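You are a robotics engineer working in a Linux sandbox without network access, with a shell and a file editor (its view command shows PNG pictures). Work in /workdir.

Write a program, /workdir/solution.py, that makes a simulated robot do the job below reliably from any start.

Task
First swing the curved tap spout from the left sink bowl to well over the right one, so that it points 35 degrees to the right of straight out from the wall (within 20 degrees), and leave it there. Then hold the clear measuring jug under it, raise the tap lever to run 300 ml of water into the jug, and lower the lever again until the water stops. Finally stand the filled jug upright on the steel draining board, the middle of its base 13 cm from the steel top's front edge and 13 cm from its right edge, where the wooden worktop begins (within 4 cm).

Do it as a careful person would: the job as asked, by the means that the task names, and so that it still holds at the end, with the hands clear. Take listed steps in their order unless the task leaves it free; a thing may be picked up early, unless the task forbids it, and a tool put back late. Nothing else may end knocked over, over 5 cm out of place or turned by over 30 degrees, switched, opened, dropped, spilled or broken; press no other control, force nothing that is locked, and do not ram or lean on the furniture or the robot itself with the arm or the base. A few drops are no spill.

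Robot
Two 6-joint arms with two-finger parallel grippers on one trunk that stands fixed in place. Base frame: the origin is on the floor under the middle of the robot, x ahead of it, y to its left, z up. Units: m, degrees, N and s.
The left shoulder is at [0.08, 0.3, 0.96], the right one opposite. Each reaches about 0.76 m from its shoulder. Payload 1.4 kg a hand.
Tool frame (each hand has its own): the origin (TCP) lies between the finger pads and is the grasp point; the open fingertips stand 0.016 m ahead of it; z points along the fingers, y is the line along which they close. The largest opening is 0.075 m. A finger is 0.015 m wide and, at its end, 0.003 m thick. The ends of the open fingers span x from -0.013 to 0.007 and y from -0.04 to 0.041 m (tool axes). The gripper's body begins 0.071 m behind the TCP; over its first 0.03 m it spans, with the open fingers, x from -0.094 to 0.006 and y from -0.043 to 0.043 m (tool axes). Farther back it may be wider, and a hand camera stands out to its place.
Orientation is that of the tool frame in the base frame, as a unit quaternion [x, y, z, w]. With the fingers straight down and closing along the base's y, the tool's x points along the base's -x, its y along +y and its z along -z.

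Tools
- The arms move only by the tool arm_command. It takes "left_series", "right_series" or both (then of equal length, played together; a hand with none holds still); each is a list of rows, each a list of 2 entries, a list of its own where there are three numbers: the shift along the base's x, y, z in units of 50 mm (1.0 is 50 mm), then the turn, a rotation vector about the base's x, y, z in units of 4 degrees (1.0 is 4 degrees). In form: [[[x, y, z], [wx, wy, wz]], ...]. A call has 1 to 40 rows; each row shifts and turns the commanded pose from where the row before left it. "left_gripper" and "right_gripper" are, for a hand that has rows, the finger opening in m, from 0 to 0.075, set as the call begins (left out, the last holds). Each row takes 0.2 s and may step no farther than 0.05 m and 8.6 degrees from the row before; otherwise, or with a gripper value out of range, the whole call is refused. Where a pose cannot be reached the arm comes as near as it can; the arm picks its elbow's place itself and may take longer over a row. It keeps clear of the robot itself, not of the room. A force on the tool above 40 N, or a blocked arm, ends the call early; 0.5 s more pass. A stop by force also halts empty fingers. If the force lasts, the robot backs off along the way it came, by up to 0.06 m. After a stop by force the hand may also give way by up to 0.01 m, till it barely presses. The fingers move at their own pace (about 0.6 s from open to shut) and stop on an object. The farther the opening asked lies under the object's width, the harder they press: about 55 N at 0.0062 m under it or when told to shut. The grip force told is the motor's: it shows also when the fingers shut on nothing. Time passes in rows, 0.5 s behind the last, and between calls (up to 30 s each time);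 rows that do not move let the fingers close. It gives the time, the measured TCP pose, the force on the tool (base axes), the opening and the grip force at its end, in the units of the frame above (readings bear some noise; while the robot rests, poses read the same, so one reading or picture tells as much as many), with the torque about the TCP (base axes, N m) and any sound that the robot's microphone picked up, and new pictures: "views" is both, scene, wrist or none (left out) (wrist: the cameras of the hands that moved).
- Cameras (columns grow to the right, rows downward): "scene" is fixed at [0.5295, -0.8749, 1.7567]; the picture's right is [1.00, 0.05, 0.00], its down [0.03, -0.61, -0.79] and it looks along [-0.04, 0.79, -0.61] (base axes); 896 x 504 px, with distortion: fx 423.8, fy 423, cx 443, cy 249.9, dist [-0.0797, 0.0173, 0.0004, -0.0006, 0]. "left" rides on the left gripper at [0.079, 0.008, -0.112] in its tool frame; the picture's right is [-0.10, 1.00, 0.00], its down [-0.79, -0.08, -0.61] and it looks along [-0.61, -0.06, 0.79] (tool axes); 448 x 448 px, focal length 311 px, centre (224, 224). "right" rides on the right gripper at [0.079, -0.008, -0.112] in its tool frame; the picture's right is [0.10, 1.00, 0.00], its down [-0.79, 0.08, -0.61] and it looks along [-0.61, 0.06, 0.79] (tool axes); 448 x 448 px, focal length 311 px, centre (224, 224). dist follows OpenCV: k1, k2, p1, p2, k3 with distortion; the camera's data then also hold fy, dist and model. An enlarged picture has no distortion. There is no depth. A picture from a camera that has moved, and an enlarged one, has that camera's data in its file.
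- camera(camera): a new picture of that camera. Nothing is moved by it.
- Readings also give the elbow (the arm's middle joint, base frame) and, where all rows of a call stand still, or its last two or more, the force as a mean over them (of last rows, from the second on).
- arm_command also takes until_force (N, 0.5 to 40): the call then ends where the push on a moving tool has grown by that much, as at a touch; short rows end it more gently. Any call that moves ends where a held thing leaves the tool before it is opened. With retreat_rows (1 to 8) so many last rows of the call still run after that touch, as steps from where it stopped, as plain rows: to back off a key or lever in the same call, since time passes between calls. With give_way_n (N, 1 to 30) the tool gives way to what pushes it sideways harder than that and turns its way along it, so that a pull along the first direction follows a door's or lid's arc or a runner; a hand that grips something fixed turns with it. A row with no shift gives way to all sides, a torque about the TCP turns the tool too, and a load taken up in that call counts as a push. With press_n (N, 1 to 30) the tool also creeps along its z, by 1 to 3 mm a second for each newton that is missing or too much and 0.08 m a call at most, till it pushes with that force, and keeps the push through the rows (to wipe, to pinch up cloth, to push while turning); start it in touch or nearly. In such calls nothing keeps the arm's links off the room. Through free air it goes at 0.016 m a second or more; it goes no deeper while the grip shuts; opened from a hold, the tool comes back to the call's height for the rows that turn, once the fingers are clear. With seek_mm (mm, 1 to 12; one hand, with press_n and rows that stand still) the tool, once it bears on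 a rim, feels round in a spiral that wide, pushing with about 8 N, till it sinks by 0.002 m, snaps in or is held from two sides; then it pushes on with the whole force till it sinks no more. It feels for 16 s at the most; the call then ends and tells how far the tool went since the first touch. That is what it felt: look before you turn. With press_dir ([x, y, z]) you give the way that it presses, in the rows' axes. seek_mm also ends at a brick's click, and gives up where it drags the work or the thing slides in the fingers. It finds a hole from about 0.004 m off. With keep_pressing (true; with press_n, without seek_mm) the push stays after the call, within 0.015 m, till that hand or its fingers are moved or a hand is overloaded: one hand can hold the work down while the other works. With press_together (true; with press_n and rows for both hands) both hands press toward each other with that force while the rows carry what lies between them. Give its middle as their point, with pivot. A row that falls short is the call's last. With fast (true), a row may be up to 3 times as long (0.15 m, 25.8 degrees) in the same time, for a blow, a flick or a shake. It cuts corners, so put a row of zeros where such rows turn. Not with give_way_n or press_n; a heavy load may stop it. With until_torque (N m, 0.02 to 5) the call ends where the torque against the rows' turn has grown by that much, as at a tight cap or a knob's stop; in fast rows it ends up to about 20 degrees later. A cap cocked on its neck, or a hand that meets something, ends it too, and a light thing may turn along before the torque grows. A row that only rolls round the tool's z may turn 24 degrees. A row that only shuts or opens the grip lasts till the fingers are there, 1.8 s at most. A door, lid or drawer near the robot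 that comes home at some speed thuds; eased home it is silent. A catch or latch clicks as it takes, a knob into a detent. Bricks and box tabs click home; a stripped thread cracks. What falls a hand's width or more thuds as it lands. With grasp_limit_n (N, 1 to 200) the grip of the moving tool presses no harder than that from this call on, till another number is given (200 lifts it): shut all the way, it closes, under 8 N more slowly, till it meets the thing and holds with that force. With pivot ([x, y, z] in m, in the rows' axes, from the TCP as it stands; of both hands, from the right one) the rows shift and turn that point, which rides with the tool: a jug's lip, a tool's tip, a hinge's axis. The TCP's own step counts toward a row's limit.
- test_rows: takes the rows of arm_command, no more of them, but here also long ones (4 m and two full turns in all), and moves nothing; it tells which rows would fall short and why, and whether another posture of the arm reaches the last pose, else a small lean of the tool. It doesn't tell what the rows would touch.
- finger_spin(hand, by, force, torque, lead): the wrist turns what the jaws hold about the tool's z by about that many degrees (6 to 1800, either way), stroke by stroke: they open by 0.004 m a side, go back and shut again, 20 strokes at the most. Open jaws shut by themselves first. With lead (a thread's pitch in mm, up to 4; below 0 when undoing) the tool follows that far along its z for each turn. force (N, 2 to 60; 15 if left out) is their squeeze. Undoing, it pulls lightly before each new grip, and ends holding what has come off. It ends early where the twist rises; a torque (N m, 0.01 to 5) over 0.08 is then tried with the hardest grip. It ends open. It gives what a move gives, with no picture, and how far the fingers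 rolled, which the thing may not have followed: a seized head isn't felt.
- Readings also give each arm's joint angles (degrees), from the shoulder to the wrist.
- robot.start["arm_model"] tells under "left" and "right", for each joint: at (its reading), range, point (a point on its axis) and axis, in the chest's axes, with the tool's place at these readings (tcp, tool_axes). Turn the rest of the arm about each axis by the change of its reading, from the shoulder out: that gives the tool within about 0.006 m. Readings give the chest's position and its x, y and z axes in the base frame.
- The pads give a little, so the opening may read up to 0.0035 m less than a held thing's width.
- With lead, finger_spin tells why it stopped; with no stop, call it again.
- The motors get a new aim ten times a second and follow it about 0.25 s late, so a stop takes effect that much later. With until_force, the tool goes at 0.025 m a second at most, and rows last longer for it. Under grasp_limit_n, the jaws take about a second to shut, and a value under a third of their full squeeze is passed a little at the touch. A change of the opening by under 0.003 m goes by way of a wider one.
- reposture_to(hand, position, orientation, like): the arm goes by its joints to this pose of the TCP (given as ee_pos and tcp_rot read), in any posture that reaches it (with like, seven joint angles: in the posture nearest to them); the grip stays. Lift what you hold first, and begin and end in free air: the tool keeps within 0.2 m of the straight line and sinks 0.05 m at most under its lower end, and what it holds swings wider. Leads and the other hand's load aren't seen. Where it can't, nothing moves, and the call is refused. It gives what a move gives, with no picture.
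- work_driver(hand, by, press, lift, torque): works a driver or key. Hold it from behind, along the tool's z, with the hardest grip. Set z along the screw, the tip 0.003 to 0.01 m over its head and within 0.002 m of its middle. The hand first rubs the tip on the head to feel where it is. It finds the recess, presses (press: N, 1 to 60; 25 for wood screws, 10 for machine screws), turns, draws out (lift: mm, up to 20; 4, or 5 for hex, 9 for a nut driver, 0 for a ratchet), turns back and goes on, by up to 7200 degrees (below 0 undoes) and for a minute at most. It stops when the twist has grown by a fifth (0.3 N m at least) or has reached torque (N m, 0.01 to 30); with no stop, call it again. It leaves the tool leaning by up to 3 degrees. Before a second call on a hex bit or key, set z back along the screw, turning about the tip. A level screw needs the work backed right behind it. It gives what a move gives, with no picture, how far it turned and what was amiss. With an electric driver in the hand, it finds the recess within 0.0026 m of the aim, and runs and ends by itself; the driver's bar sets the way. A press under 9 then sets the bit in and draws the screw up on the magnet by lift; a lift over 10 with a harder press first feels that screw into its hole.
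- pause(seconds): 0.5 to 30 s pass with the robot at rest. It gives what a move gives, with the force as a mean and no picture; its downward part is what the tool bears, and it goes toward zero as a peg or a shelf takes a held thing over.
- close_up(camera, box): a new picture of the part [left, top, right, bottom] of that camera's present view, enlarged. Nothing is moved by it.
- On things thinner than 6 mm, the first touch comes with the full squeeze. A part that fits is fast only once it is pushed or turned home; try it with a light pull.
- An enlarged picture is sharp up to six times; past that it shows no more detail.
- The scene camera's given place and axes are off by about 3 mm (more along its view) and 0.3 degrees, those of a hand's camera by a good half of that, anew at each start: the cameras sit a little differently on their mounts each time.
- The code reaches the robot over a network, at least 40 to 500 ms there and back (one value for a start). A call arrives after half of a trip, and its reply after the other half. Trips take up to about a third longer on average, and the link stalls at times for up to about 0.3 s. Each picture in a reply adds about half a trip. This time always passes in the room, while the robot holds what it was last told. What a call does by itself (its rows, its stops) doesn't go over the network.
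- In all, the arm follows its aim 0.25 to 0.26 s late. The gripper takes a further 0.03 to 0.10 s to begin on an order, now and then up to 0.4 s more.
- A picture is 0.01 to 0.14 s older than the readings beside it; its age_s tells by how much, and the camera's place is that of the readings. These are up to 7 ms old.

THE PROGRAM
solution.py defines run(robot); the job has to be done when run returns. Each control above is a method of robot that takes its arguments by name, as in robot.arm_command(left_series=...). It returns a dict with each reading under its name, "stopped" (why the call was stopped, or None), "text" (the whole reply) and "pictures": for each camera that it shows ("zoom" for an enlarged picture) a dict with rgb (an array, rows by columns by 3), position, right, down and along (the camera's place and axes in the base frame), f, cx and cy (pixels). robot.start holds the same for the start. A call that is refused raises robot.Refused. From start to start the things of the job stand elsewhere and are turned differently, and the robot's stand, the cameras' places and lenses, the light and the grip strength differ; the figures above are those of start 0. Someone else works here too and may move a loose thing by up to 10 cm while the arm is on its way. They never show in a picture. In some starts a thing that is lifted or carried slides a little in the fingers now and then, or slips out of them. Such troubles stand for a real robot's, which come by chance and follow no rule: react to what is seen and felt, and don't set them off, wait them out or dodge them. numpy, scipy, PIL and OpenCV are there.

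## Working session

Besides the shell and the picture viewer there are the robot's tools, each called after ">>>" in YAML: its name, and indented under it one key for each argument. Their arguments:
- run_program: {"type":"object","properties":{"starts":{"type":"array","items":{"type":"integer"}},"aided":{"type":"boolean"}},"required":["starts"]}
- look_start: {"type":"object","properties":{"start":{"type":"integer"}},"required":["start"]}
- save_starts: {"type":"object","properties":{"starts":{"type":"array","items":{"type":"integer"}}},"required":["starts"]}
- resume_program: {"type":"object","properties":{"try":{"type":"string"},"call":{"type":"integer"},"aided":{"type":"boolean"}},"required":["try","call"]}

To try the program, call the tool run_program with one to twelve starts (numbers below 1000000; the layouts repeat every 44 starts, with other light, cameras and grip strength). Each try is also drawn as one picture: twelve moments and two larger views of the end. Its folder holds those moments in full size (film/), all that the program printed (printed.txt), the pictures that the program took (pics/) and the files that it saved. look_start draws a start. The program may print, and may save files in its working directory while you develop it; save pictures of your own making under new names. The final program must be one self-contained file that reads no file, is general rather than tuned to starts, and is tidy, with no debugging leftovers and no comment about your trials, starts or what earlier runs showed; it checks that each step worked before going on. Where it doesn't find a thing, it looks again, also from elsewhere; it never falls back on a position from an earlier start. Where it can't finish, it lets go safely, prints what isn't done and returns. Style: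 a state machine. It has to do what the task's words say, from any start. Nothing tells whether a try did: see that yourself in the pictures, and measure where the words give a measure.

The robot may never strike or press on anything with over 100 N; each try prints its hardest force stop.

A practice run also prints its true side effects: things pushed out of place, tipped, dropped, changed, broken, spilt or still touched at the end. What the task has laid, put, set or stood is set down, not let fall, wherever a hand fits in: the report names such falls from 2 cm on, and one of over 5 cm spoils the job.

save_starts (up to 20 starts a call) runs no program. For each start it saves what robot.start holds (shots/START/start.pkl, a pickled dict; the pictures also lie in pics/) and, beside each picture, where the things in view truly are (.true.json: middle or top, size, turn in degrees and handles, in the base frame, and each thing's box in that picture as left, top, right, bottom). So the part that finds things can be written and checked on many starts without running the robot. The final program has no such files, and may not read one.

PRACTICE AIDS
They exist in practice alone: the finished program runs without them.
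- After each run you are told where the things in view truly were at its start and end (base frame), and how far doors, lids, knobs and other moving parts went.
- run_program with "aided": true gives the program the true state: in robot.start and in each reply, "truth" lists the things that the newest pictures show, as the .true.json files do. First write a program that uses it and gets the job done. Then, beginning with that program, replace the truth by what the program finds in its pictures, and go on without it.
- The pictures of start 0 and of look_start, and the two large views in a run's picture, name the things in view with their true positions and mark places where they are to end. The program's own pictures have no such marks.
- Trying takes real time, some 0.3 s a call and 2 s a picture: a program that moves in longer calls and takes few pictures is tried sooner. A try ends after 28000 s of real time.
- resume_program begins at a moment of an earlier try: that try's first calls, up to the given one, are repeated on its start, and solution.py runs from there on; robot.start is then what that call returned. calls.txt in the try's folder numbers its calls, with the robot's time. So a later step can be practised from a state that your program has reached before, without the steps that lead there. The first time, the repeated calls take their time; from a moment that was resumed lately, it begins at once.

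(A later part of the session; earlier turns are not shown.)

```bash
cd /workdir && cat src/30_vision.py
```

```text
# ---------------------------------------------------------------- fitting outlines to pictures

SUB = 5  # points on each piece of an outline


class View:
    """A picture with its camera (axes: right, down, along); pixel centres lie at whole numbers."""

    def __init__(self, picture, correction):
        axes = np.c_[picture["right"], picture["down"], picture["along"]]
        self.camera = correction @ Pose(np.array(picture["position"], float), Rotation.from_matrix(axes).as_matrix())
        self.focal = np.array([picture["f"], picture.get("fy", picture["f"])])
        self.centre = np.array([picture["cx"], picture["cy"]]) - 0.5
        self.distortion = picture.get("dist")
        self.tone = cv2.GaussianBlur(np.sqrt(picture["rgb"].astype(np.float32) + 8), (0, 0), 0.6)
        self.size = np.array(self.tone.shape[1::-1])
        self.hidden = np.zeros(self.tone.shape[:2], np.uint8)

    def pixels(self, points):
        seen = (points - self.camera.p) @ self.camera.R
        flat = seen[..., :2] / np.maximum(seen[..., 2:], 1e-3)
        if self.distortion is not None:
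            k1, k2, p1, p2, k3 = self.distortion
            r = np.minimum((flat * flat).sum(-1, keepdims=True), 2.0)
            flat = flat * (1 + r * (k1 + r * (k2 + r * k3)) + 2 * (flat @ [p2, p1])[..., None]) + r * [p2, p1]
        return flat * self.focal + self.centre

    def shows(self, pixels):
        inside = np.all((pixels >= 1) & (pixels <= self.size - 2), -1)
        return inside & (sample(self.hidden, pixels, cv2.INTER_NEAREST) == 0)

    def near(self, pieces, margin):
        """Which pieces lie in the picture or within a margin (pixels) of it."""
        middle = self.pixels(pieces[:, SUB // 2])
        return np.all((middle > -margin) & (middle < self.size + margin), 1)

    def hide(self, corners):
        cv2.fillConvexPoly(self.hidden, cv2.convexHull(self.pixels(corners).astype(np.int32)), 1)


def sample(image, pixels, method=cv2.INTER_LINEAR):
    return cv2.remap(image, np.ascontiguousarray(pixels, np.float32), None, method, borderMode=cv2.BORDER_REPLICATE)


def split(line, count):
    """Cuts a polyline into that many pieces of SUB points each."""
    line = np.asarray(line, float)
    along = np.r_[0, np.cumsum(np.linalg.norm(np.diff(line, axis=0), axis=1))]
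    at = (np.arange(count * SUB) + 0.5) / (count * SUB) * along[-1]
    return np.stack([np.interp(at, along, line[:, k]) for k in range(3)], -1).reshape(count, SUB, 3)


def normals(pieces):
    along = np.gradient(pieces, axis=-2)
    along /= np.linalg.norm(along, axis=-1, keepdims=True) + 1e-9
    return along[..., ::-1] * [-1, 1]


def edge_profiles(view, pieces, reach, sigma):
    """The strength of edges and thin lines across each piece, from -reach to reach pixels; zero where nothing is seen."""
    steps = np.arange(-reach - 4, reach + 5)
    at = pieces[:, :, None] + steps[:, None] * normals(pieces)[:, :, None]
    tone = sample(view.tone, at.reshape(-1, len(steps), 2)).reshape(len(pieces), SUB, len(steps), 3).mean(1)
    tone -= tone.mean(1, keepdims=True)
    slope, curve = (gaussian_filter1d(tone, sigma, axis=1, order=order, truncate=5) for order in (1, 2))
    edge = np.sqrt((slope**2 + 1.5 * (sigma * curve) ** 2).mean(-1))
    seen = view.shows(at[:, SUB // 2])
    if not seen.any():
        return np.zeros((len(pieces), 2 * reach + 1))
    edge /= edge + 2.5 * np.percentile(edge[seen], 30) + gaussian_filter1d(edge, 4 * sigma, axis=1) + 1e-6
    return np.where(seen, edge - np.median(edge[seen]), 0)[:, 4:-4]


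def fit(view, outline_at, start, spread, reaches, expected=None, sigma=1.0, tries=800):
    """The parameters x at which the pieces outline_at(x) lie best on the picture's edges, and how well they do.

    They are expected within about spread of expected. Each round takes the pieces' shifts as linear in x
    and narrows a random search from its reach (pixels) down to a fraction of a pixel."""
    random = np.random.default_rng(0)
    x, spread, middle = np.array(start, float), np.array(spread, float), SUB // 2
    expected = x if expected is None else np.array(expected, float)
    for reach in reaches:
        pieces = outline_at(x)
        across = normals(pieces)[:, middle]
        shift = np.stack([((outline_at(x + d) - pieces)[:, middle] * across).sum(-1) for d in np.diag(spread / 100)]) * 100
        edges = edge_profiles(view, pieces, reach, sigma)
        seen = edges.any(1) & (np.abs(shift).max(0) < 1000)
        if seen.sum() < 8:
            return x, 0.0
        edges, shift = edges[seen], shift[:, seen]
        stiffness, rows = shift @ shift.T * len(x) / len(edges), np.arange(len(edges)) * (2 * reach + 2)
        best = np.zeros((1, len(x)))
        for width in np.geomspace(0.7 * reach, 0.25, 12):
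            table = edges
            if width > 1.5:
                table = gaussian_filter1d(maximum_filter1d(edges, 2 * int(width / 3) + 1, axis=1), width / 6 + 0.3, axis=1)
            table = np.c_[table, table[:, -1]]
            table[:, [0, -2, -1]] = np.median(table)
            jump = np.linalg.cholesky(np.linalg.inv(np.eye(len(x)) + stiffness / width**2))
            trial = np.r_[best, best[random.integers(len(best), size=tries)] + random.standard_normal((tries, len(x))) @ jump.T]
            part, whole = np.modf(np.clip(trial @ shift + reach, 0, 2 * reach))
            index = whole.astype(int) + rows
            gain = (table.flat[index] * (1 - part) + table.flat[index + 1] * part).sum(1)
            order = np.argsort(0.125 * ((trial + (x - expected) / spread) ** 2).sum(1) - gain)
            best = trial[order[:max(3, int(tries / 25 * min(1, width / 3)))]]
        x = x + best[0] * spread
    pieces = outline_at(x)
    shown = view.shows(pieces)[:, middle].sum()
    return x, edge_profiles(view, pieces, 12, sigma)[:, 12].sum() / max(shown, 0.25 * len(pieces))


def agreement(view, candidates, blur):
    """How well each candidate's pieces (given by their two ends) run along the edges that lie near them."""
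    gx, gy = (cv2.Sobel(view.tone, cv2.CV_32F, dx, 1 - dx) for dx in (1, 0))
    field = np.dstack([(gx * gx - gy * gy).sum(-1), (2 * gx * gy).sum(-1), (gx * gx + gy * gy).sum(-1)])
    field = cv2.GaussianBlur(field, (0, 0), 1.0)
    energy = field[..., 2]
    scale = energy + 4 * np.percentile(energy, 30) + 0.5 * cv2.GaussianBlur(energy, (0, 0), 5) + 1e-6
    field = cv2.GaussianBlur(field[..., :2] * ((view.hidden == 0) / scale)[..., None], (0, 0), blur)
    scores = []
    for some in np.array_split(candidates, len(candidates) // 500 + 1):
        ends = view.pixels(some)
        along, middles = ends[..., 1, :] - ends[..., 0, :], ends.mean(-2)
        dx, dy = along[..., 0], along[..., 1]
        found = sample(field, middles) * (view.shows(middles) / (dx * dx + dy * dy + 1e-9))[..., None]
        scores.append((found[..., 0] * (dy * dy - dx * dx) - found[..., 1] * 2 * dx * dy).mean(-1))
    return np.concatenate(scores)


def search(view, pieces, about, spread, seed=0, tries=3000):
    """A coarse shift and turn (6 numbers, within about spread) that lays the pieces along the picture's edges."""
    random = np.random.default_rng(seed)
    ends = random.permutation(pieces[view.near(pieces, 40)])[:160, [0, -1]].reshape(-1, 3) - about
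    best = np.zeros((1, 6))
    for width, blur in (1.2, 9.0), (0.5, 6.0), (0.2, 4.0), (0.08, 2.5), (0.04, 1.5):
        trial = best[random.integers(len(best), size=tries)] + width * random.standard_normal((tries, 6))
        turns = Rotation.from_rotvec(np.radians(trial[:, 3:] * spread[3:])).as_matrix()
        moved = ends @ turns.transpose(0, 2, 1) + about + trial[:, None, :3] * spread[:3]
        score = agreement(view, moved.reshape(tries, -1, 2, 3), blur)
        best = trial[np.argsort(0.005 * score.max() * (trial**2).sum(1) - score)[:tries // 100]]
    return best[0] * spread


def fit_rigid(view, shape, pose, about, spread, reaches=(8, 4), start=np.zeros(6)):
    """The pose, near the given one, at which shape(eye) lies best on the picture's edges, and how well it does."""
    def pieces_at(x):
        at = nudge(x, about) @ pose
        return at.place(shape(at.inverse().place(view.camera.p)))

    keep = view.near(pieces_at(start), 20)
    if keep.sum() < 8:
        return pose, 0.0
    x, quality = fit(view, lambda x: view.pixels(pieces_at(x)[keep]), start, spread, reaches, expected=np.zeros(6))
    return nudge(x, about) @ pose, quality


def nudge(x, about):
    """The motion that turns by x[3:6] about a point and shifts by x[:3]."""
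    return Pose(x[:3], np.eye(3)).turned(x[3:6], about + x[:3])


# ---------------------------------------------------------------- shapes of the things

def tube(centre, u, w, eye, taper=0.0):
    """The two outlines, seen from the eye, of a tube along centre whose cross-sections have the half axes u and w."""
    u, w, sight = np.broadcast_to(u, centre.shape), np.broadcast_to(w, centre.shape), eye - centre
    axis = np.cross(u, w)
    axis = axis / np.linalg.norm(axis, axis=1, keepdims=True)
    a, b = (sight * u).sum(1) / (u * u).sum(1), (sight * w).sum(1) / (w * w).sum(1)
    width = 1 + taper * (sight * axis).sum(1) / np.linalg.norm(u, axis=1)
    facing, half = np.arctan2(b, a), np.arccos(np.clip(width / np.hypot(a, b), -1, 1))
    return [centre + np.cos(at)[:, None] * u + np.sin(at)[:, None] * w for at in (facing + half, facing - half)]


def ring(radius, z, first=0.0, last=360.0):
    at = np.radians(np.linspace(first, last, 73))
    return np.c_[radius * np.cos(at), radius * np.sin(at), 0 * at + z]


def rounded_box(x0, x1, y0, y1, radius, z):
    corners = [(x1 - radius, y1 - radius), (x0 + radius, y1 - radius), (x0 + radius, y0 + radius), (x1 - radius, y0 + radius)]
    line = np.concatenate([ring(radius, z, 90 * k, 90 * k + 90) + [x, y, 0] for k, (x, y) in enumerate(corners)])
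    return np.r_[line, line[:1]]


# The sink unit, in its own frame: the base's axes, with the origin on the floor under the tap.
AHEAD, LEFT = np.eye(3)[:2]
BOARD_Z = 0.897
STEEL_FRONT, STEEL_RIGHT = -0.485, -0.678
SPOUT_REACH = 0.149
LEVER_PIVOT = np.array([0.0, 0.0585, 0.96])
COUNTER = np.concatenate([
    split(rounded_box(-0.3585, 0.0326, -0.3325, -0.0155, 0.089, BOARD_Z), 40),
    split(rounded_box(-0.3623, 0.0223, 0.0198, 0.345, 0.089, BOARD_Z), 40),
    split([[-0.474, -1.0, 0.9], [-0.474, 0.7, 0.9]], 40),
    split([[0.1584, -1.0, 0.9017], [0.1584, 0.7, 0.9017]], 40),
    split([[-0.47, -0.6804, 0.9], [0.14, -0.6804, 0.9]], 20)])
WALL = np.concatenate([
    *(split([[0.16, y, 0.92], [0.16, y, 1.5]], 14) for y in 0.1311 * np.arange(-8, 6) - 0.0202),
    split([[0.1572, -0.68, 1.1866], [0.1572, 0.7, 1.1866]], 50),
    split([[0.1568, -1.0, 1.531], [0.1568, 0.7, 1.531]], 30)])


def spout_shape(eye, angle):
    """The swan neck, swung that many degrees to the right."""
    out, bend = -heading(angle), np.radians(np.r_[0, np.linspace(0, 180, 19), 180])
    across = np.outer(np.sin(bend), UP) - np.outer(np.cos(bend), out)
    centre = SPOUT_REACH / 2 * (out + across) + 1.1754 * UP
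    centre[[0, -1], 2] = 1.0, 1.1524
    mouth, facing = SPOUT_REACH * out, azimuth_of(eye - SPOUT_REACH * out)
    lines = tube(centre, 0.0106 * across, 0.0106 * np.cross(UP, out), eye)
    return np.concatenate([*(split(line, 28) for line in lines), split(ring(0.0106, 1.1524, facing - 80, facing + 80) + mouth, 3)])


def mixer_shape(eye):
    """The tap's body, its side barrel and the shut lever."""
    facing, rising = azimuth_of(eye), azimuth_of((eye - LEVER_PIVOT)[[0, 2]])
    body = tube(np.outer([0.91, 0.99], UP), 0.0204 * AHEAD, 0.0204 * LEFT, eye)
    barrel = tube(np.outer([0.025, 0.0763], LEFT) + 0.96 * UP, 0.0185 * UP, 0.0185 * AHEAD, eye)
    lever = tube(np.outer([0.025, 0.0756], UP) + LEVER_PIVOT, 0.0038 * AHEAD, 0.0038 * LEFT, eye)
    seams = [ring(0.0185, y, rising - 75, rising + 75)[:, [0, 2, 1]] + 0.96 * UP for y in (0.0515, 0.0763)]
    return np.concatenate([split(line, 4) for line in (*body, *barrel, *lever, *seams, ring(0.0204, 0.99, facing - 80, facing + 80))])


# The jug, in its own frame: the origin in the middle of its base, x toward the handle.
JUG_HEIGHT, JUG_RADIUS, JUG_TAPER = 0.146, 0.05, 0.0616


def beaker_shape(eye, lip=0.0):
    at = np.linspace(0, 360, 73)
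    rim = ring(1.0, 0.0) * (JUG_RADIUS + JUG_TAPER * JUG_HEIGHT + lip * np.exp(-(((at - 180) / 15) ** 2)))[:, None]
    heights = np.linspace(0.008, 0.135, 8)[:, None]
    radii = JUG_RADIUS + JUG_TAPER * heights
    sides = tube(heights * UP, radii * AHEAD, radii * LEFT, eye, JUG_TAPER)
    return np.concatenate([split(rim + JUG_HEIGHT * UP, 48), split(ring(0.0502, 0.0026), 32), split(ring(0.0406, 0.0), 16),
                           *(split(line, 14) for line in sides)])


def handle_shape(eye):
    """A flat bar with rounded edges that leaves the wall under the rim, bends down and ends free."""
    bend = np.radians(np.r_[90, np.linspace(90, 0, 7), 0])
    across = np.c_[np.cos(bend), 0 * bend, np.sin(bend)]
    centre = [0.083, 0.0, 0.118] + 0.012 * across
    centre[[0, -1]] = [0.058, 0.0, 0.127], [0.0924, 0.0, 0.037]
    thickness = np.r_[0.008, np.linspace(0.007, 0.0045, 7), 0.0045]
    lines = []
    for line in tube(centre, 0.004 * across, 0.004 * LEFT, eye):
        way = np.tanh(1500 * ((line - centre) * across).sum(1)), np.tanh(1500 * line[:, 1])
        lines.append(line + (way[0] * (thickness - 0.004))[:, None] * across + np.outer(way[1] * 0.0067, LEFT))
    middle, half = (lines[0][-1] + lines[1][-1]) / 2, np.radians(np.linspace(0, 180, 9))
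    tip = middle + np.outer(np.cos(half), lines[0][-1] - middle) - np.outer(np.sin(half), 0.008 * UP)
    return np.concatenate([split(lines[0], 14), split(lines[1], 14), split(tip, 3)])


def jug_shape(eye):
    return np.r_[beaker_shape(eye, lip=0.0132), handle_shape(eye)]


# ---------------------------------------------------------------- finding the things

NO_CHANGE = Pose(np.zeros(3), np.eye(3))


def grid(xs, ys, z):
    return np.stack(np.meshgrid(xs, ys, [z]), -1).reshape(-1, 3)


def find_sink(view):
    """The pose of the sink unit as the scene camera sees it, and the quality of the fit."""
    places = grid(np.arange(0.55, 1.0, 0.01), np.arange(-0.6, 0.7, 0.01), 0.0)
    score = agreement(view, COUNTER[::2, [0, -1]] + places[:, None, None], 1.5)
    warmth = np.clip(5 * (view.tone[..., 0] - view.tone[..., 2]) / view.tone.mean(-1), 0, 1)
    for wooden, ys in (1, np.linspace(-0.76, -0.7, 4)), (-1, np.linspace(-0.66, -0.52, 4)):
        patch = grid(np.linspace(-0.42, 0.1, 6), ys, 0.9)
        score += 0.3 * wooden * sample(warmth, view.pixels(patch + places[:, None])).mean(-1)
    spread = np.array([0.015, 0.015, 0.003, 0.25, 0.25, 0.25])
    return fit_rigid(view, lambda eye: np.r_[COUNTER, WALL], upright(places[np.argmax(score)], 0), view.camera.p, spread, (10, 4, 3))


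def find_spout(view):
    """The spout's angle and the quality of the fit."""
    eye, angles = view.camera.p, np.arange(-70.0, 71.0)
    score = agreement(view, np.array([spout_shape(eye, angle)[:, [0, -1]] for angle in angles]), 2.5)
    x, quality = fit(view, lambda x: view.pixels(spout_shape(eye, x[3]) + x[:3]),
                     [0, 0, 0, angles[np.argmax(score)]], [0.001, 0.001, 0.001, 2.0], (12, 6))
    return x[3], quality


def fit_standing_jug(view, jug, shift=0.004, turn=4.0):
    return fit_rigid(view, jug_shape, jug, jug.p, np.array([shift, shift, 0.0015, 0.5, 0.5, turn]), (14, 5))


def find_jug(view, xs, ys):
    """The pose of the jug, standing somewhere in that area, and the quality of the fit."""
    eye, places = view.camera.p, grid(np.arange(*xs, 0.005), np.arange(*ys, 0.005), BOARD_Z)
    blur = 0.003 * view.focal[0] / np.linalg.norm(eye - places.mean(0))
    outline = beaker_shape(eye - places.mean(0))[::2, [0, -1]]
    score, found = agreement(view, outline + places[:, None, None], blur), []
    for _ in range(3):
        place = places[np.argmax(score)]
        score[np.linalg.norm(places - place, axis=1) < 0.015] = -1
        place = fit_rigid(view, beaker_shape, upright(place, 0), place, np.array([0.005, 0.005, 0.0015, 0.5, 0.5, 0.1]), (14,))[0].p
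        jugs = [upright([*place[:2], BOARD_Z], azimuth) for azimuth in range(0, 360, 3)]
        turned = np.array([jug.place(jug_shape(jug.inverse().place(eye))[:, [0, -1]]) for jug in jugs])
        found.append(fit_standing_jug(view, jugs[np.argmax(agreement(view, turned, 0.6 * blur))]))
    return max(found, key=lambda entry: entry[1])
```

```bash
cd /workdir && cat src/40_job.py
```

```text
# ---------------------------------------------------------------- the job

BOARD_Z = 0.897
GOAL = np.array([-0.355, -0.548, BOARD_Z])
LEVER_PIVOT = np.array([0.0, 0.059, 0.96])
SPOUT_REACH, SPOUT_ANGLE = 0.14, 35.0
JUG_WEIGHT = 1.2
HANDLE_GRIP = hand_pose([0.0645, 0.0, 0.088], 180, 22)


class Link:
    """The robot, with its newest readings."""

    def __init__(self, robot):
        self.robot, self.readings = robot, robot.start

    def call(self, control, **arguments):
        reply = getattr(self.robot, control)(**arguments)
        if "left_ee_pos" in reply:
            self.readings = reply
        return reply


class Job:
    def __init__(self, robot):
        self.link = Link(robot)
        self.tap_arm, self.jug_arm = Arm(self.link, "left"), Arm(self.link, "right")
        self.visits = Counter()

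    def run(self):
        state = self.locate_sink
        while state:
            self.visits[state.__name__] += 1
            state = state()

    def rest_pose(self, arm, azimuth=0.0):
        return hand_pose(arm.base + 0.33 * heading(azimuth) + 0.2 * UP, azimuth, 35)

    def outlet(self, angle, z):
        return self.tap - SPOUT_REACH * heading(angle) + z * UP

    def handle_ease(self, jug):
        arm, grip = self.jug_arm, jug @ HANDLE_GRIP
        back = grip.shifted(0.07 * jug.R[:, 0])
        off_worktop = back.place(-TCP_FROM_WRIST)[1] - (self.tap[1] - 0.82)
        sideways = abs(arm.joints(back)[4])
        return min(arm.ease(grip), arm.ease(back), arm.ease(back.shifted(0.13 * UP)), 400 * off_worktop, 75 - sideways)

    def plan_turn(self, jug):
        """A pinch on the rim, and where to stand the jug with it so that its handle faces the arm, or more nearly so."""
        arm, places = self.jug_arm, []
        for x, y, off in itertools.product((-0.33, -0.27, -0.21), (-0.45, -0.53), range(-110, 111, 10)):
            spot = self.tap + [x, y, BOARD_Z]
            place = upright(spot, arm.bearing(spot) + 180 + off)
            ease = self.handle_ease(place)
            places.append((min(ease, 20) if ease > 12 else -abs(off) / 4, place))
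        places.sort(key=lambda entry: -entry[0])
        best, best_score = None, -np.inf
        for dip, side, at in itertools.product((50, 40, 32), (1, -1), [*range(50, 141, 15), *range(-50, -141, -15)]):
            pinch = hand_pose(0.057 * heading(at) + 0.133 * UP, at + 90 * side, dip)
            room = lambda where: min(arm.ease(where @ pinch), arm.ease((where @ pinch).shifted(0.07 * UP)))
            if room(jug) < 6:
                continue
            for merit, place in places:
                turn = azimuth_of((place @ pinch).R[:, 2]) - azimuth_of((jug @ pinch).R[:, 2])
                score = merit + 0.3 * dip - 0.03 * abs(turn) - 15 * np.linalg.norm(place.p - jug.p)
                if score > best_score and room(place) >= 6:
                    best, best_score = (pinch, place, turn), score
        return best

    # ---- states

    def locate_sink(self):
        self.tap = self.see_sink()
        return self.raise_hands

    def raise_hands(self):
        for arm in self.tap_arm, self.jug_arm:
            arm.swing(self.rest_pose(arm), grip=WIDE_OPEN)
        return self.swing_spout

    def swing_spout(self):
        arm = self.tap_arm
        self.spout = self.see_spout()
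        if abs(self.spout - SPOUT_ANGLE) < 7:
            return self.find_jug
        way = np.sign(SPOUT_ANGLE - self.spout)
        first, last = self.spout, SPOUT_ANGLE + 6 * way

        def astride(angle, offset):
            outlet = self.outlet(angle, 1.172)
            bearing = arm.bearing(outlet)
            pose = hand_pose(outlet, bearing + np.clip(angle - bearing, -10, 20), -10)
            return pose.shifted(pose.R @ [0, -way * offset, 0.01])

        start, end = astride(first, 0), astride(last, 0)
        arm.swing(start.shifted(-0.1 * start.R[:, 2]), grip=WIDE_OPEN)
        arm.glide(start)
        arm.glide(astride(first, 0.026))
        arm.trace(lambda t: astride(first + t * (last - first), 0.026), 0.015)
        end = astride(SPOUT_ANGLE, 0)
        arm.glide(end)
        arm.glide(end.shifted(-0.1 * end.R[:, 2]))
        arm.swing(self.rest_pose(arm, 10))
        return self.swing_spout

    def find_jug(self):
        self.jug = self.see_jug()
        return self.take_jug if self.handle_ease(self.jug) > 8 else self.turn_jug

    def turn_jug(self):
        arm, jug = self.jug_arm, self.jug
        pinch, place, turn = self.plan_turn(jug)
        hold = jug @ pinch
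        arm.swing(hold.shifted(0.07 * UP), grip=0.055)
        self.snap('above rim')
        arm.glide(hold, 0.015)
        arm.settle(hold)
        arm.set_grip(0.0)
        self.snap('pinched')
        arm.load = (JUG_WEIGHT, pinch.inverse().place(0.06 * UP))
        lifted = lambda t: (upright(jug.p + t * (place.p - jug.p) + 0.02 * UP, azimuth_of(jug.R[:, 0]) + t * turn) @ pinch)
        arm.glide(lifted(0), 0.01)
        self.snap('lifted')
        arm.trace(lambda t: arm.allowing_for_load(lifted(t)), 0.025)
        self.snap('turned')
        arm.load = None
        arm.glide(place @ pinch, 0.008)
        arm.set_grip(0.045)
        arm.glide((place @ pinch).shifted(0.07 * UP), 0.015)
        arm.swing(self.rest_pose(arm), grip=WIDE_OPEN)
        return self.find_jug

    def take_jug(self):
        arm, jug = self.jug_arm, self.jug
        grip = jug @ HANDLE_GRIP
        back = grip.shifted(0.07 * jug.R[:, 0])
        arm.swing(back.shifted(0.13 * UP), grip=WIDE_OPEN)
        arm.glide(back)
        arm.settle(back)
        self.snap('before handle')
        arm.glide(grip, 0.012)
        arm.settle(grip)
        self.snap('at handle')
        arm.set_grip(0.0)
        self.snap('gripped')
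        self.held = arm.pose.inverse() @ jug
        self.bear(0)
        arm.glide(grip.shifted(0.04 * UP), 0.01)
        self.snap('lifted')
        return self.hold_under_spout

    def bear(self, volume):
        self.jug_arm.load = (JUG_WEIGHT + 0.00981 * volume, self.held.place(0.05 * UP))

    def carry(self, jug, step=0.02):
        arm = self.jug_arm
        start, end = self.carried, jug @ self.held.inverse()
        self.carried = end
        return arm.trace(lambda t: arm.allowing_for_load(start.towards(end, t)), step)

    def hold_under_spout(self):
        arm = self.jug_arm
        outlet = self.outlet(self.spout, 0.89) + [0, -0.006, 0]
        bearing = arm.bearing(outlet)
        for short in np.arange(0, 0.04, 0.002):
            jug = upright(outlet - short * heading(bearing), bearing + 180)
            jug = jug.turned(-min(10, 1000 * short) * heading(bearing + 90), jug.p + 0.146 * UP)
            if arm.ease(jug @ self.held.inverse()) > 4:
                break
        self.under = jug
        self.over = upright(outlet - 0.07 * heading(bearing) + 0.05 * UP, bearing + 180)
        self.carried = self.jug.shifted(0.04 * UP) @ HANDLE_GRIP
        self.carry(self.over)
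        self.carry(self.under, 0.012)
        self.snap('under')
        arm.settle(self.carried)
        self.snap('under settled')
        return self.grip_lever

    def grip_lever(self):
        arm = self.tap_arm
        pin = self.tap + LEVER_PIVOT + 0.056 * UP
        grip = hand_pose(pin, arm.bearing(pin), 2)
        self.at_lever = grip = grip.shifted(0.005 * grip.R[:, 2])
        self.before_lever = grip.shifted(-0.07 * grip.R[:, 2] + 0.012 * UP)
        arm.swing(grip.shifted(-0.15 * grip.R[:, 2] + 0.06 * UP), grip=0.05)
        arm.glide(self.before_lever)
        self.snap('before lever', 'left')
        arm.glide(grip, 0.012)
        arm.settle(grip)
        self.snap('at lever', 'left')
        arm.set_grip(0.0)
        self.on_lever = arm.aim
        return self.fill

    def run_water(self, angle, rows):
        at = lambda a: self.on_lever.turned([-a, 0, 0], self.tap + LEVER_PIVOT)
        self.tap_arm.follow([at(angle / 3), at(2 * angle / 3), *[at(angle)] * rows, at(angle - 8), at(angle - 16), at(-6), at(-6), at(-3)])

    def fill(self):
        for angle, rows in (16, 15), (16, 8), (16, 3), (12, 3):
            self.run_water(angle, rows)
            self.snap('filled')
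            self.link.call("pause", seconds=1.0)
            self.snap('calm')
        return self.leave_lever

    def leave_lever(self):
        arm = self.tap_arm
        arm.set_grip(0.05)
        arm.glide(self.before_lever, 0.012)
        arm.glide(self.at_lever.shifted(-0.15 * self.at_lever.R[:, 2] + 0.08 * UP))
        arm.swing(self.rest_pose(arm, 10))
        return self.stand_jug

    def stand_jug(self):
        arm, goal = self.jug_arm, self.tap + GOAL
        self.bear(300)
        jug = max((upright(goal, arm.bearing(goal) + 180 + off) for off in range(-50, 51, 5)), key=self.handle_ease)
        self.carry(self.over, 0.012)
        self.snap('over')
        self.carry(jug.shifted(0.04 * UP))
        self.snap('above goal')
        arm.load = None
        grip = jug @ self.held.inverse()
        arm.glide(grip, 0.006)
        self.snap('down')
        arm.set_grip(WIDE_OPEN)
        self.snap('open')
        back = grip.shifted(0.07 * jug.R[:, 0])
        arm.glide(back, 0.012)
        self.snap('back')
        arm.glide(back.shifted(0.13 * UP))
        self.snap('end')
        return None


def run(robot):
    Job(robot).run()
```

```bash
cd /workdir && cat dev/harness.py dev/aided1.py dev/tools.py; cat t15.py; ls; cat geo.py mont.py
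```

```text
import sys,pickle,time,json
sys.path.insert(0,'/workdir')
import numpy as np, job
from job import *
class Proxy:
    limit=260
    """logs every call"""
    def __init__(s,robot):
        s.r=robot; s.start=robot.start; s.Refused=robot.Refused; s.f=open('log.txt','w'); s.n=0; s.truth={}; s.job=None; s.rec=[]; s.note(robot.start); s.t0=time.time()
    def log(s,*a): print(*a,file=s.f,flush=True)
    def note(s,r):
        for t in r.get('truth',[]) or []: s.truth[t['name']]=t
    def tr(s):
        T=s.truth
        if not T: return ''
        j=T.get('measuring jug',{})
        return f"jug {j.get('centre')} yaw {j.get('yaw')} tilt {j.get('tilt')} foot {j.get('foot_top_z',[0])[0]} "+' '.join(f"{k[4:]} {v.get('now')}" for k,v in T.items() if k.startswith('tap'))
    def __getattr__(s,name):
        def call(**k):
            if s.n>s.limit or time.time()-s.t0>1500: s.log('HARNESS LIMIT'); raise SystemExit('harness limit')
            try: r=getattr(s.r,name)(**k)
            except s.Refused as e: s.log('REFUSED',name,e); raise
            s.n+=1; s.note(r)
            fr=sys._getframe(1); names=[]
            while fr and len(names)<8:
                if fr.f_code.co_name not in('call','follow','trace','run','<lambda>','<module>','wrapped'): names.append(fr.f_code.co_name)
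                if fr.f_code.co_name=='run': break
                fr=fr.f_back
            tag='/'.join(names[::-1])
            if name=='arm_command':
                for h in('left','right'):
                    if h+'_series' in k:
                        arm=[a for a in(s.job.tap_arm,s.job.jug_arm) if a.side==h][0]; aim=arm.aim
                        for sh,tu in k[h+'_series']: aim=Pose(aim.p+0.05*np.array(sh),rotation(4*np.array(tu))@aim.R)
                        P=Pose(np.array(r[h+'_ee_pos']),Rotation.from_quat(r[h+'_tcp_rot']).as_matrix())
                        s.rec.append(dict(n=s.n,h=h,tag=tag,q0=arm.joints(arm.aim),aim=arm.joints(aim),q=np.delete(r[h+'_joint angles'],2),load=arm.load,rows=k[h+'_series'],F=r[h+'_wrist_force']))
                        extra={a:b for a,b in r.items() if not a.startswith(('left_','right_','chest')) and 'allow a turn' not in a and a not in('text','pictures','truth','t','stopped')}
                        s.log(f"#{s.n} t={r['t']:.1f} {tag} {h[0]} at={np.round(P.p,3)} err={np.round((P.p-aim.p)*1000).astype(int)} rot={np.round(turn_between(aim,P),1)} F={r[h+'_wrist_force']} gap={r[h+'_finger_gap']}",r['stopped'] or '',extra or '')
            else: s.log(f"#{s.n} {tag} {name}")
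            return r
        return call
def tables(p):
    pickle.dump(p.rec,open('rec.pkl','wb'))
import sys; sys.path.insert(0,'/workdir/dev')
from harness import *
class Aided(Job):
    def T(s,n): return s.link.robot.truth[n]
    def zoom(s,p,hh):
        c=s.link.robot.start['pictures']['scene']; d=np.array(p)-c['position']; z=d@c['along']; x=d@c['right']/z; y=d@c['down']/z
        r=x*x+y*y; k=1+c['dist'][0]*r+c['dist'][1]*r*r
        u,v,h=c['cx']+c['f']*x*k, c['cy']+c['fy']*y*k, hh*c['f']/z
        return s.link.call('close_up',camera='scene',box=[max(0,int(u-h)),max(0,int(v-h)),min(896,int(u+h)),min(504,int(v+h))])['pictures']['zoom']
    def keep(s,tag,pic):
        s.kept.append(dict(tag=tag,pic=pic,truth=dict(s.link.robot.truth),read={k:v for k,v in s.link.readings.items() if k.startswith(('left_','right_'))},n=s.link.robot.n))
        s.link.robot.log('   ',tag,s.link.robot.tr())
    def see_sink(s):
        s.kept=[]; s.keep('scene',s.link.robot.start['pictures']['scene'])
        return np.array(s.T('tap spout')['pivot'])*[1,1,0]
    def see_spout(s):
        s.keep('spout',s.zoom(s.tap+[-0.06,0,1.12],0.17)); return s.T('tap spout')['now']
    def see_jug(s):
        s.keep('board',s.zoom(s.tap+[-0.3,-0.52,0.95],0.22)); j=s.T('measuring jug')
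        return upright(np.array([*j['centre'][:2],BOARD_Z])-0.0135*heading(j['yaw']),j['yaw'])
    def snap(s,tag,cam='right'):
        if tag=='calm':
            s.keep(tag,s.link.call('close_up',camera=cam,box=[100,0,348,248])['pictures']['zoom'])
        else: s.keep(tag,s.link.call('camera',camera=cam)['pictures'][cam])
        if tag in('pinched','gripped','under settled','above goal','end'):
            s.keep(tag+' zoom',s.zoom(s.T('measuring jug')['centre'],0.14))
def run(robot):
    p=Proxy(robot); j=p.job=Aided(p)
    try: j.run()
    finally: tables(p); pickle.dump(j.kept,open('kept.pkl','wb'))
import sys; sys.path.insert(0,'/workdir')
from job import *
from mont import mont
import pickle,glob,time
def draw(pic,uv=None,im=None,col=(0,0,255),gain=1,r=1.0):
    if im is None:
        im=np.ascontiguousarray(pic['rgb'][...,::-1])
        if gain!=1: im=np.clip((im.astype(float)-np.median(im))*gain+120,0,255).astype(np.uint8)
    if uv is not None:
      for p in (uv[:,SUB//2] if uv.ndim==3 else uv):
        if np.all(np.abs(p)<5000): cv2.circle(im,(int(round(p[0]*16)),int(round(p[1]*16))),int(16*r),col,-1,cv2.LINE_AA,4)
    return im
def kept(run): return pickle.load(open(f'/workdir/runs/{run}/kept.pkl','rb'))
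def arm_of(k,side):
    class L: readings=k['read']
    return Arm(L,side)
def tap_of(k): return np.array(k['truth']['tap spout']['pivot'])*[1,1,0]
def jug_of(k):
    j=k['truth']['measuring jug']; return upright(np.array([*j['centre'][:2],0.897])-0.0135*heading(j['yaw']),j['yaw'])
import os; os.environ['OMP_NUM_THREADS']='1'; os.environ['OPENBLAS_NUM_THREADS']='1'
import sys; sys.path.insert(0,'dev')
from tools import *
from geo import shot
from multiprocessing import Pool
cv2.setNumThreads(1)
def a(i):
    s,T=shot(i); t=time.time(); P,q=find_sink(View(s['pictures']['scene'],NO_CHANGE)); o=np.array(T['tap spout']['pivot'])*[1,1,0]
    return np.r_[(P.place([-.2,-.2,.9])-o-[-.2,-.2,.9])*1000,q,time.time()-t]
def b(f):
    if 'zooms' in f: Z=pickle.load(open(f,'rb')); sc,T,sp,bo=Z['scene'],Z['truth'],Z['tap'],[(Z['board'],Z['truth'])]; sp=[(sp,T)]
    else:
        K=pickle.load(open(f,'rb')); sc,T=K[0]['pic'],K[0]['truth']; sp=[(k['pic'],k['truth']) for k in K if k['tag']=='spout']; bo=[(k['pic'],k['truth']) for k in K if k['tag']=='board']
    fix=find_sink(View(sc,NO_CHANGE))[0].inverse(); o=np.array(T['tap spout']['pivot'])*[1,1,0]; out=f[5:-10]; ims=[]
    for p,T in sp: an,q=find_spout(View(p,fix)); out+=' spout %.1f q %.2f'%(an-T['tap spout']['now'],q)
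    for p,T in bo:
        t=time.time(); v=View(p,fix); J,q=find_jug(v,(-.47,-.08),(-.72,-.35)); G=jug_of({'truth':T})
        out+=' | jug %s %.0f q %.2f %.1fs'%(((J.p+o-G.p)*1000).round(),wrap(azimuth_of(J.R[:,0])-azimuth_of(G.R[:,0])),q,time.time()-t)
        ims.append(draw(p,v.pixels(J.place(jug_shape(J.inverse().place(v.camera.p)))),gain=1.5))
    return out,ims
if __name__=='__main__':
  with Pool(2) as p:
    if 'a' in sys.argv:
        R=np.array(p.map(a,range(60))); print(R.mean(0).round(2),R.std(0).round(2),np.abs(R).max(0).round(2),R[:,3].min())
    R=p.map(b,sorted(glob.glob('runs/006_*/zooms.pkl')+glob.glob('runs/015*/kept.pkl')+glob.glob('runs/013*/kept.pkl')))
    for o,ims in R: print(o)
    mont([i for o,ims in R for i in ims],'v/a.png',5,360)
__pycache__
build.py
dev
geo.py
job.py
mont.py
pics
runs
shots
solution.py
src
start0
t1.py
t10.py
t11.py
t12.py
t13.py
t14.py
t15.py
t2.py
t3.py
t4.py
t5.py
t6.py
t7.py
t8.py
t9.py
tab.py
v
import numpy as np, cv2, pickle, json, glob, os
def project(cam,P):
    d=np.asarray(P,float)-cam['position']
    z=d@cam['along']; x=(d@cam['right'])/z; y=(d@cam['down'])/z
    if cam.get('dist') is not None:
        k1,k2,p1,p2,k3=cam['dist']; r=x*x+y*y; k=1+r*(k1+r*(k2+r*k3))
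        x,y=x*k+2*p1*x*y+p2*(r+2*x*x), y*k+p1*(r+2*y*y)+2*p2*x*y
    return np.stack([cam['cx']+cam['f']*x, cam['cy']+cam.get('fy',cam['f'])*y],-1)
def ray(cam,uv):
    uv=np.asarray(uv,float)
    x=(uv[...,0]-cam['cx'])/cam['f']; y=(uv[...,1]-cam['cy'])/cam.get('fy',cam['f'])
    if cam.get('dist') is not None:
        k1,k2,p1,p2,k3=cam['dist']; x0,y0=x,y
        for _ in range(10):
            r=x*x+y*y; k=1+r*(k1+r*(k2+r*k3))
    d=x[...,None]*cam['right']+y[...,None]*cam['down']+cam['along']
    return d/np.linalg.norm(d,axis=-1,keepdims=True)
def shot(i):
    s=pickle.load(open(f'/workdir/shots/{i}/start.pkl','rb'))
    T={x['name']:x for x in json.load(open(f'/workdir/shots/{i}/pics/000_scene.true.json'))['things']}
    return s,T
def loadpic(p):
    c=json.load(open(p[:-4]+'.json'))
    for k in('position','right','down','along','dist'):
        if k in c: c[k]=np.array(c[k],float)
    c['rgb']=cv2.imread(p)[...,::-1].copy()
    return c
def rectify(cam,xs,ys,z):
    X,Y=np.meshgrid(xs,ys,indexing='ij')
    P=np.stack([X,Y,np.full_like(X,z)],-1)
    uv=project(cam,P).astype(np.float32)-0.5
    im=cv2.remap(cam['rgb'],uv[...,0],uv[...,1],cv2.INTER_LINEAR)
    h,w=cam['rgb'].shape[:2]
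    ok=(uv[...,0]>=0)&(uv[...,0]<w-1)&(uv[...,1]>=0)&(uv[...,1]<h-1)&((P-cam['position'])@cam['along']>0.05)
    return im,ok
import sys,cv2,numpy as np
def mont(files,out,cols=3,w=None,labels=None):
    ims=[cv2.imread(f) if isinstance(f,str) else f for f in files]
    if w: ims=[cv2.resize(i,(w,int(i.shape[0]*w/i.shape[1])),interpolation=cv2.INTER_AREA if w<i.shape[1] else cv2.INTER_CUBIC) for i in ims]
    H=max(i.shape[0] for i in ims);W=max(i.shape[1] for i in ims)
    rows=(len(ims)+cols-1)//cols
    M=np.zeros((rows*H,cols*W,3),np.uint8)
    for k,i in enumerate(ims):
        r,c=divmod(k,cols);M[r*H:r*H+i.shape[0],c*W:c*W+i.shape[1]]=i
        l=labels[k] if labels else (files[k].split('/')[-1] if isinstance(files[k],str) else '')
        cv2.putText(M,str(l),(c*W+4,r*H+16),0,0.5,(0,0,0),3);cv2.putText(M,str(l),(c*W+4,r*H+16),0,0.5,(0,255,255),1)
    cv2.imwrite(out,M)
if __name__=='__main__':
    mont(sys.argv[4:],sys.argv[1],int(sys.argv[2]),int(sys.argv[3]) or None)
```

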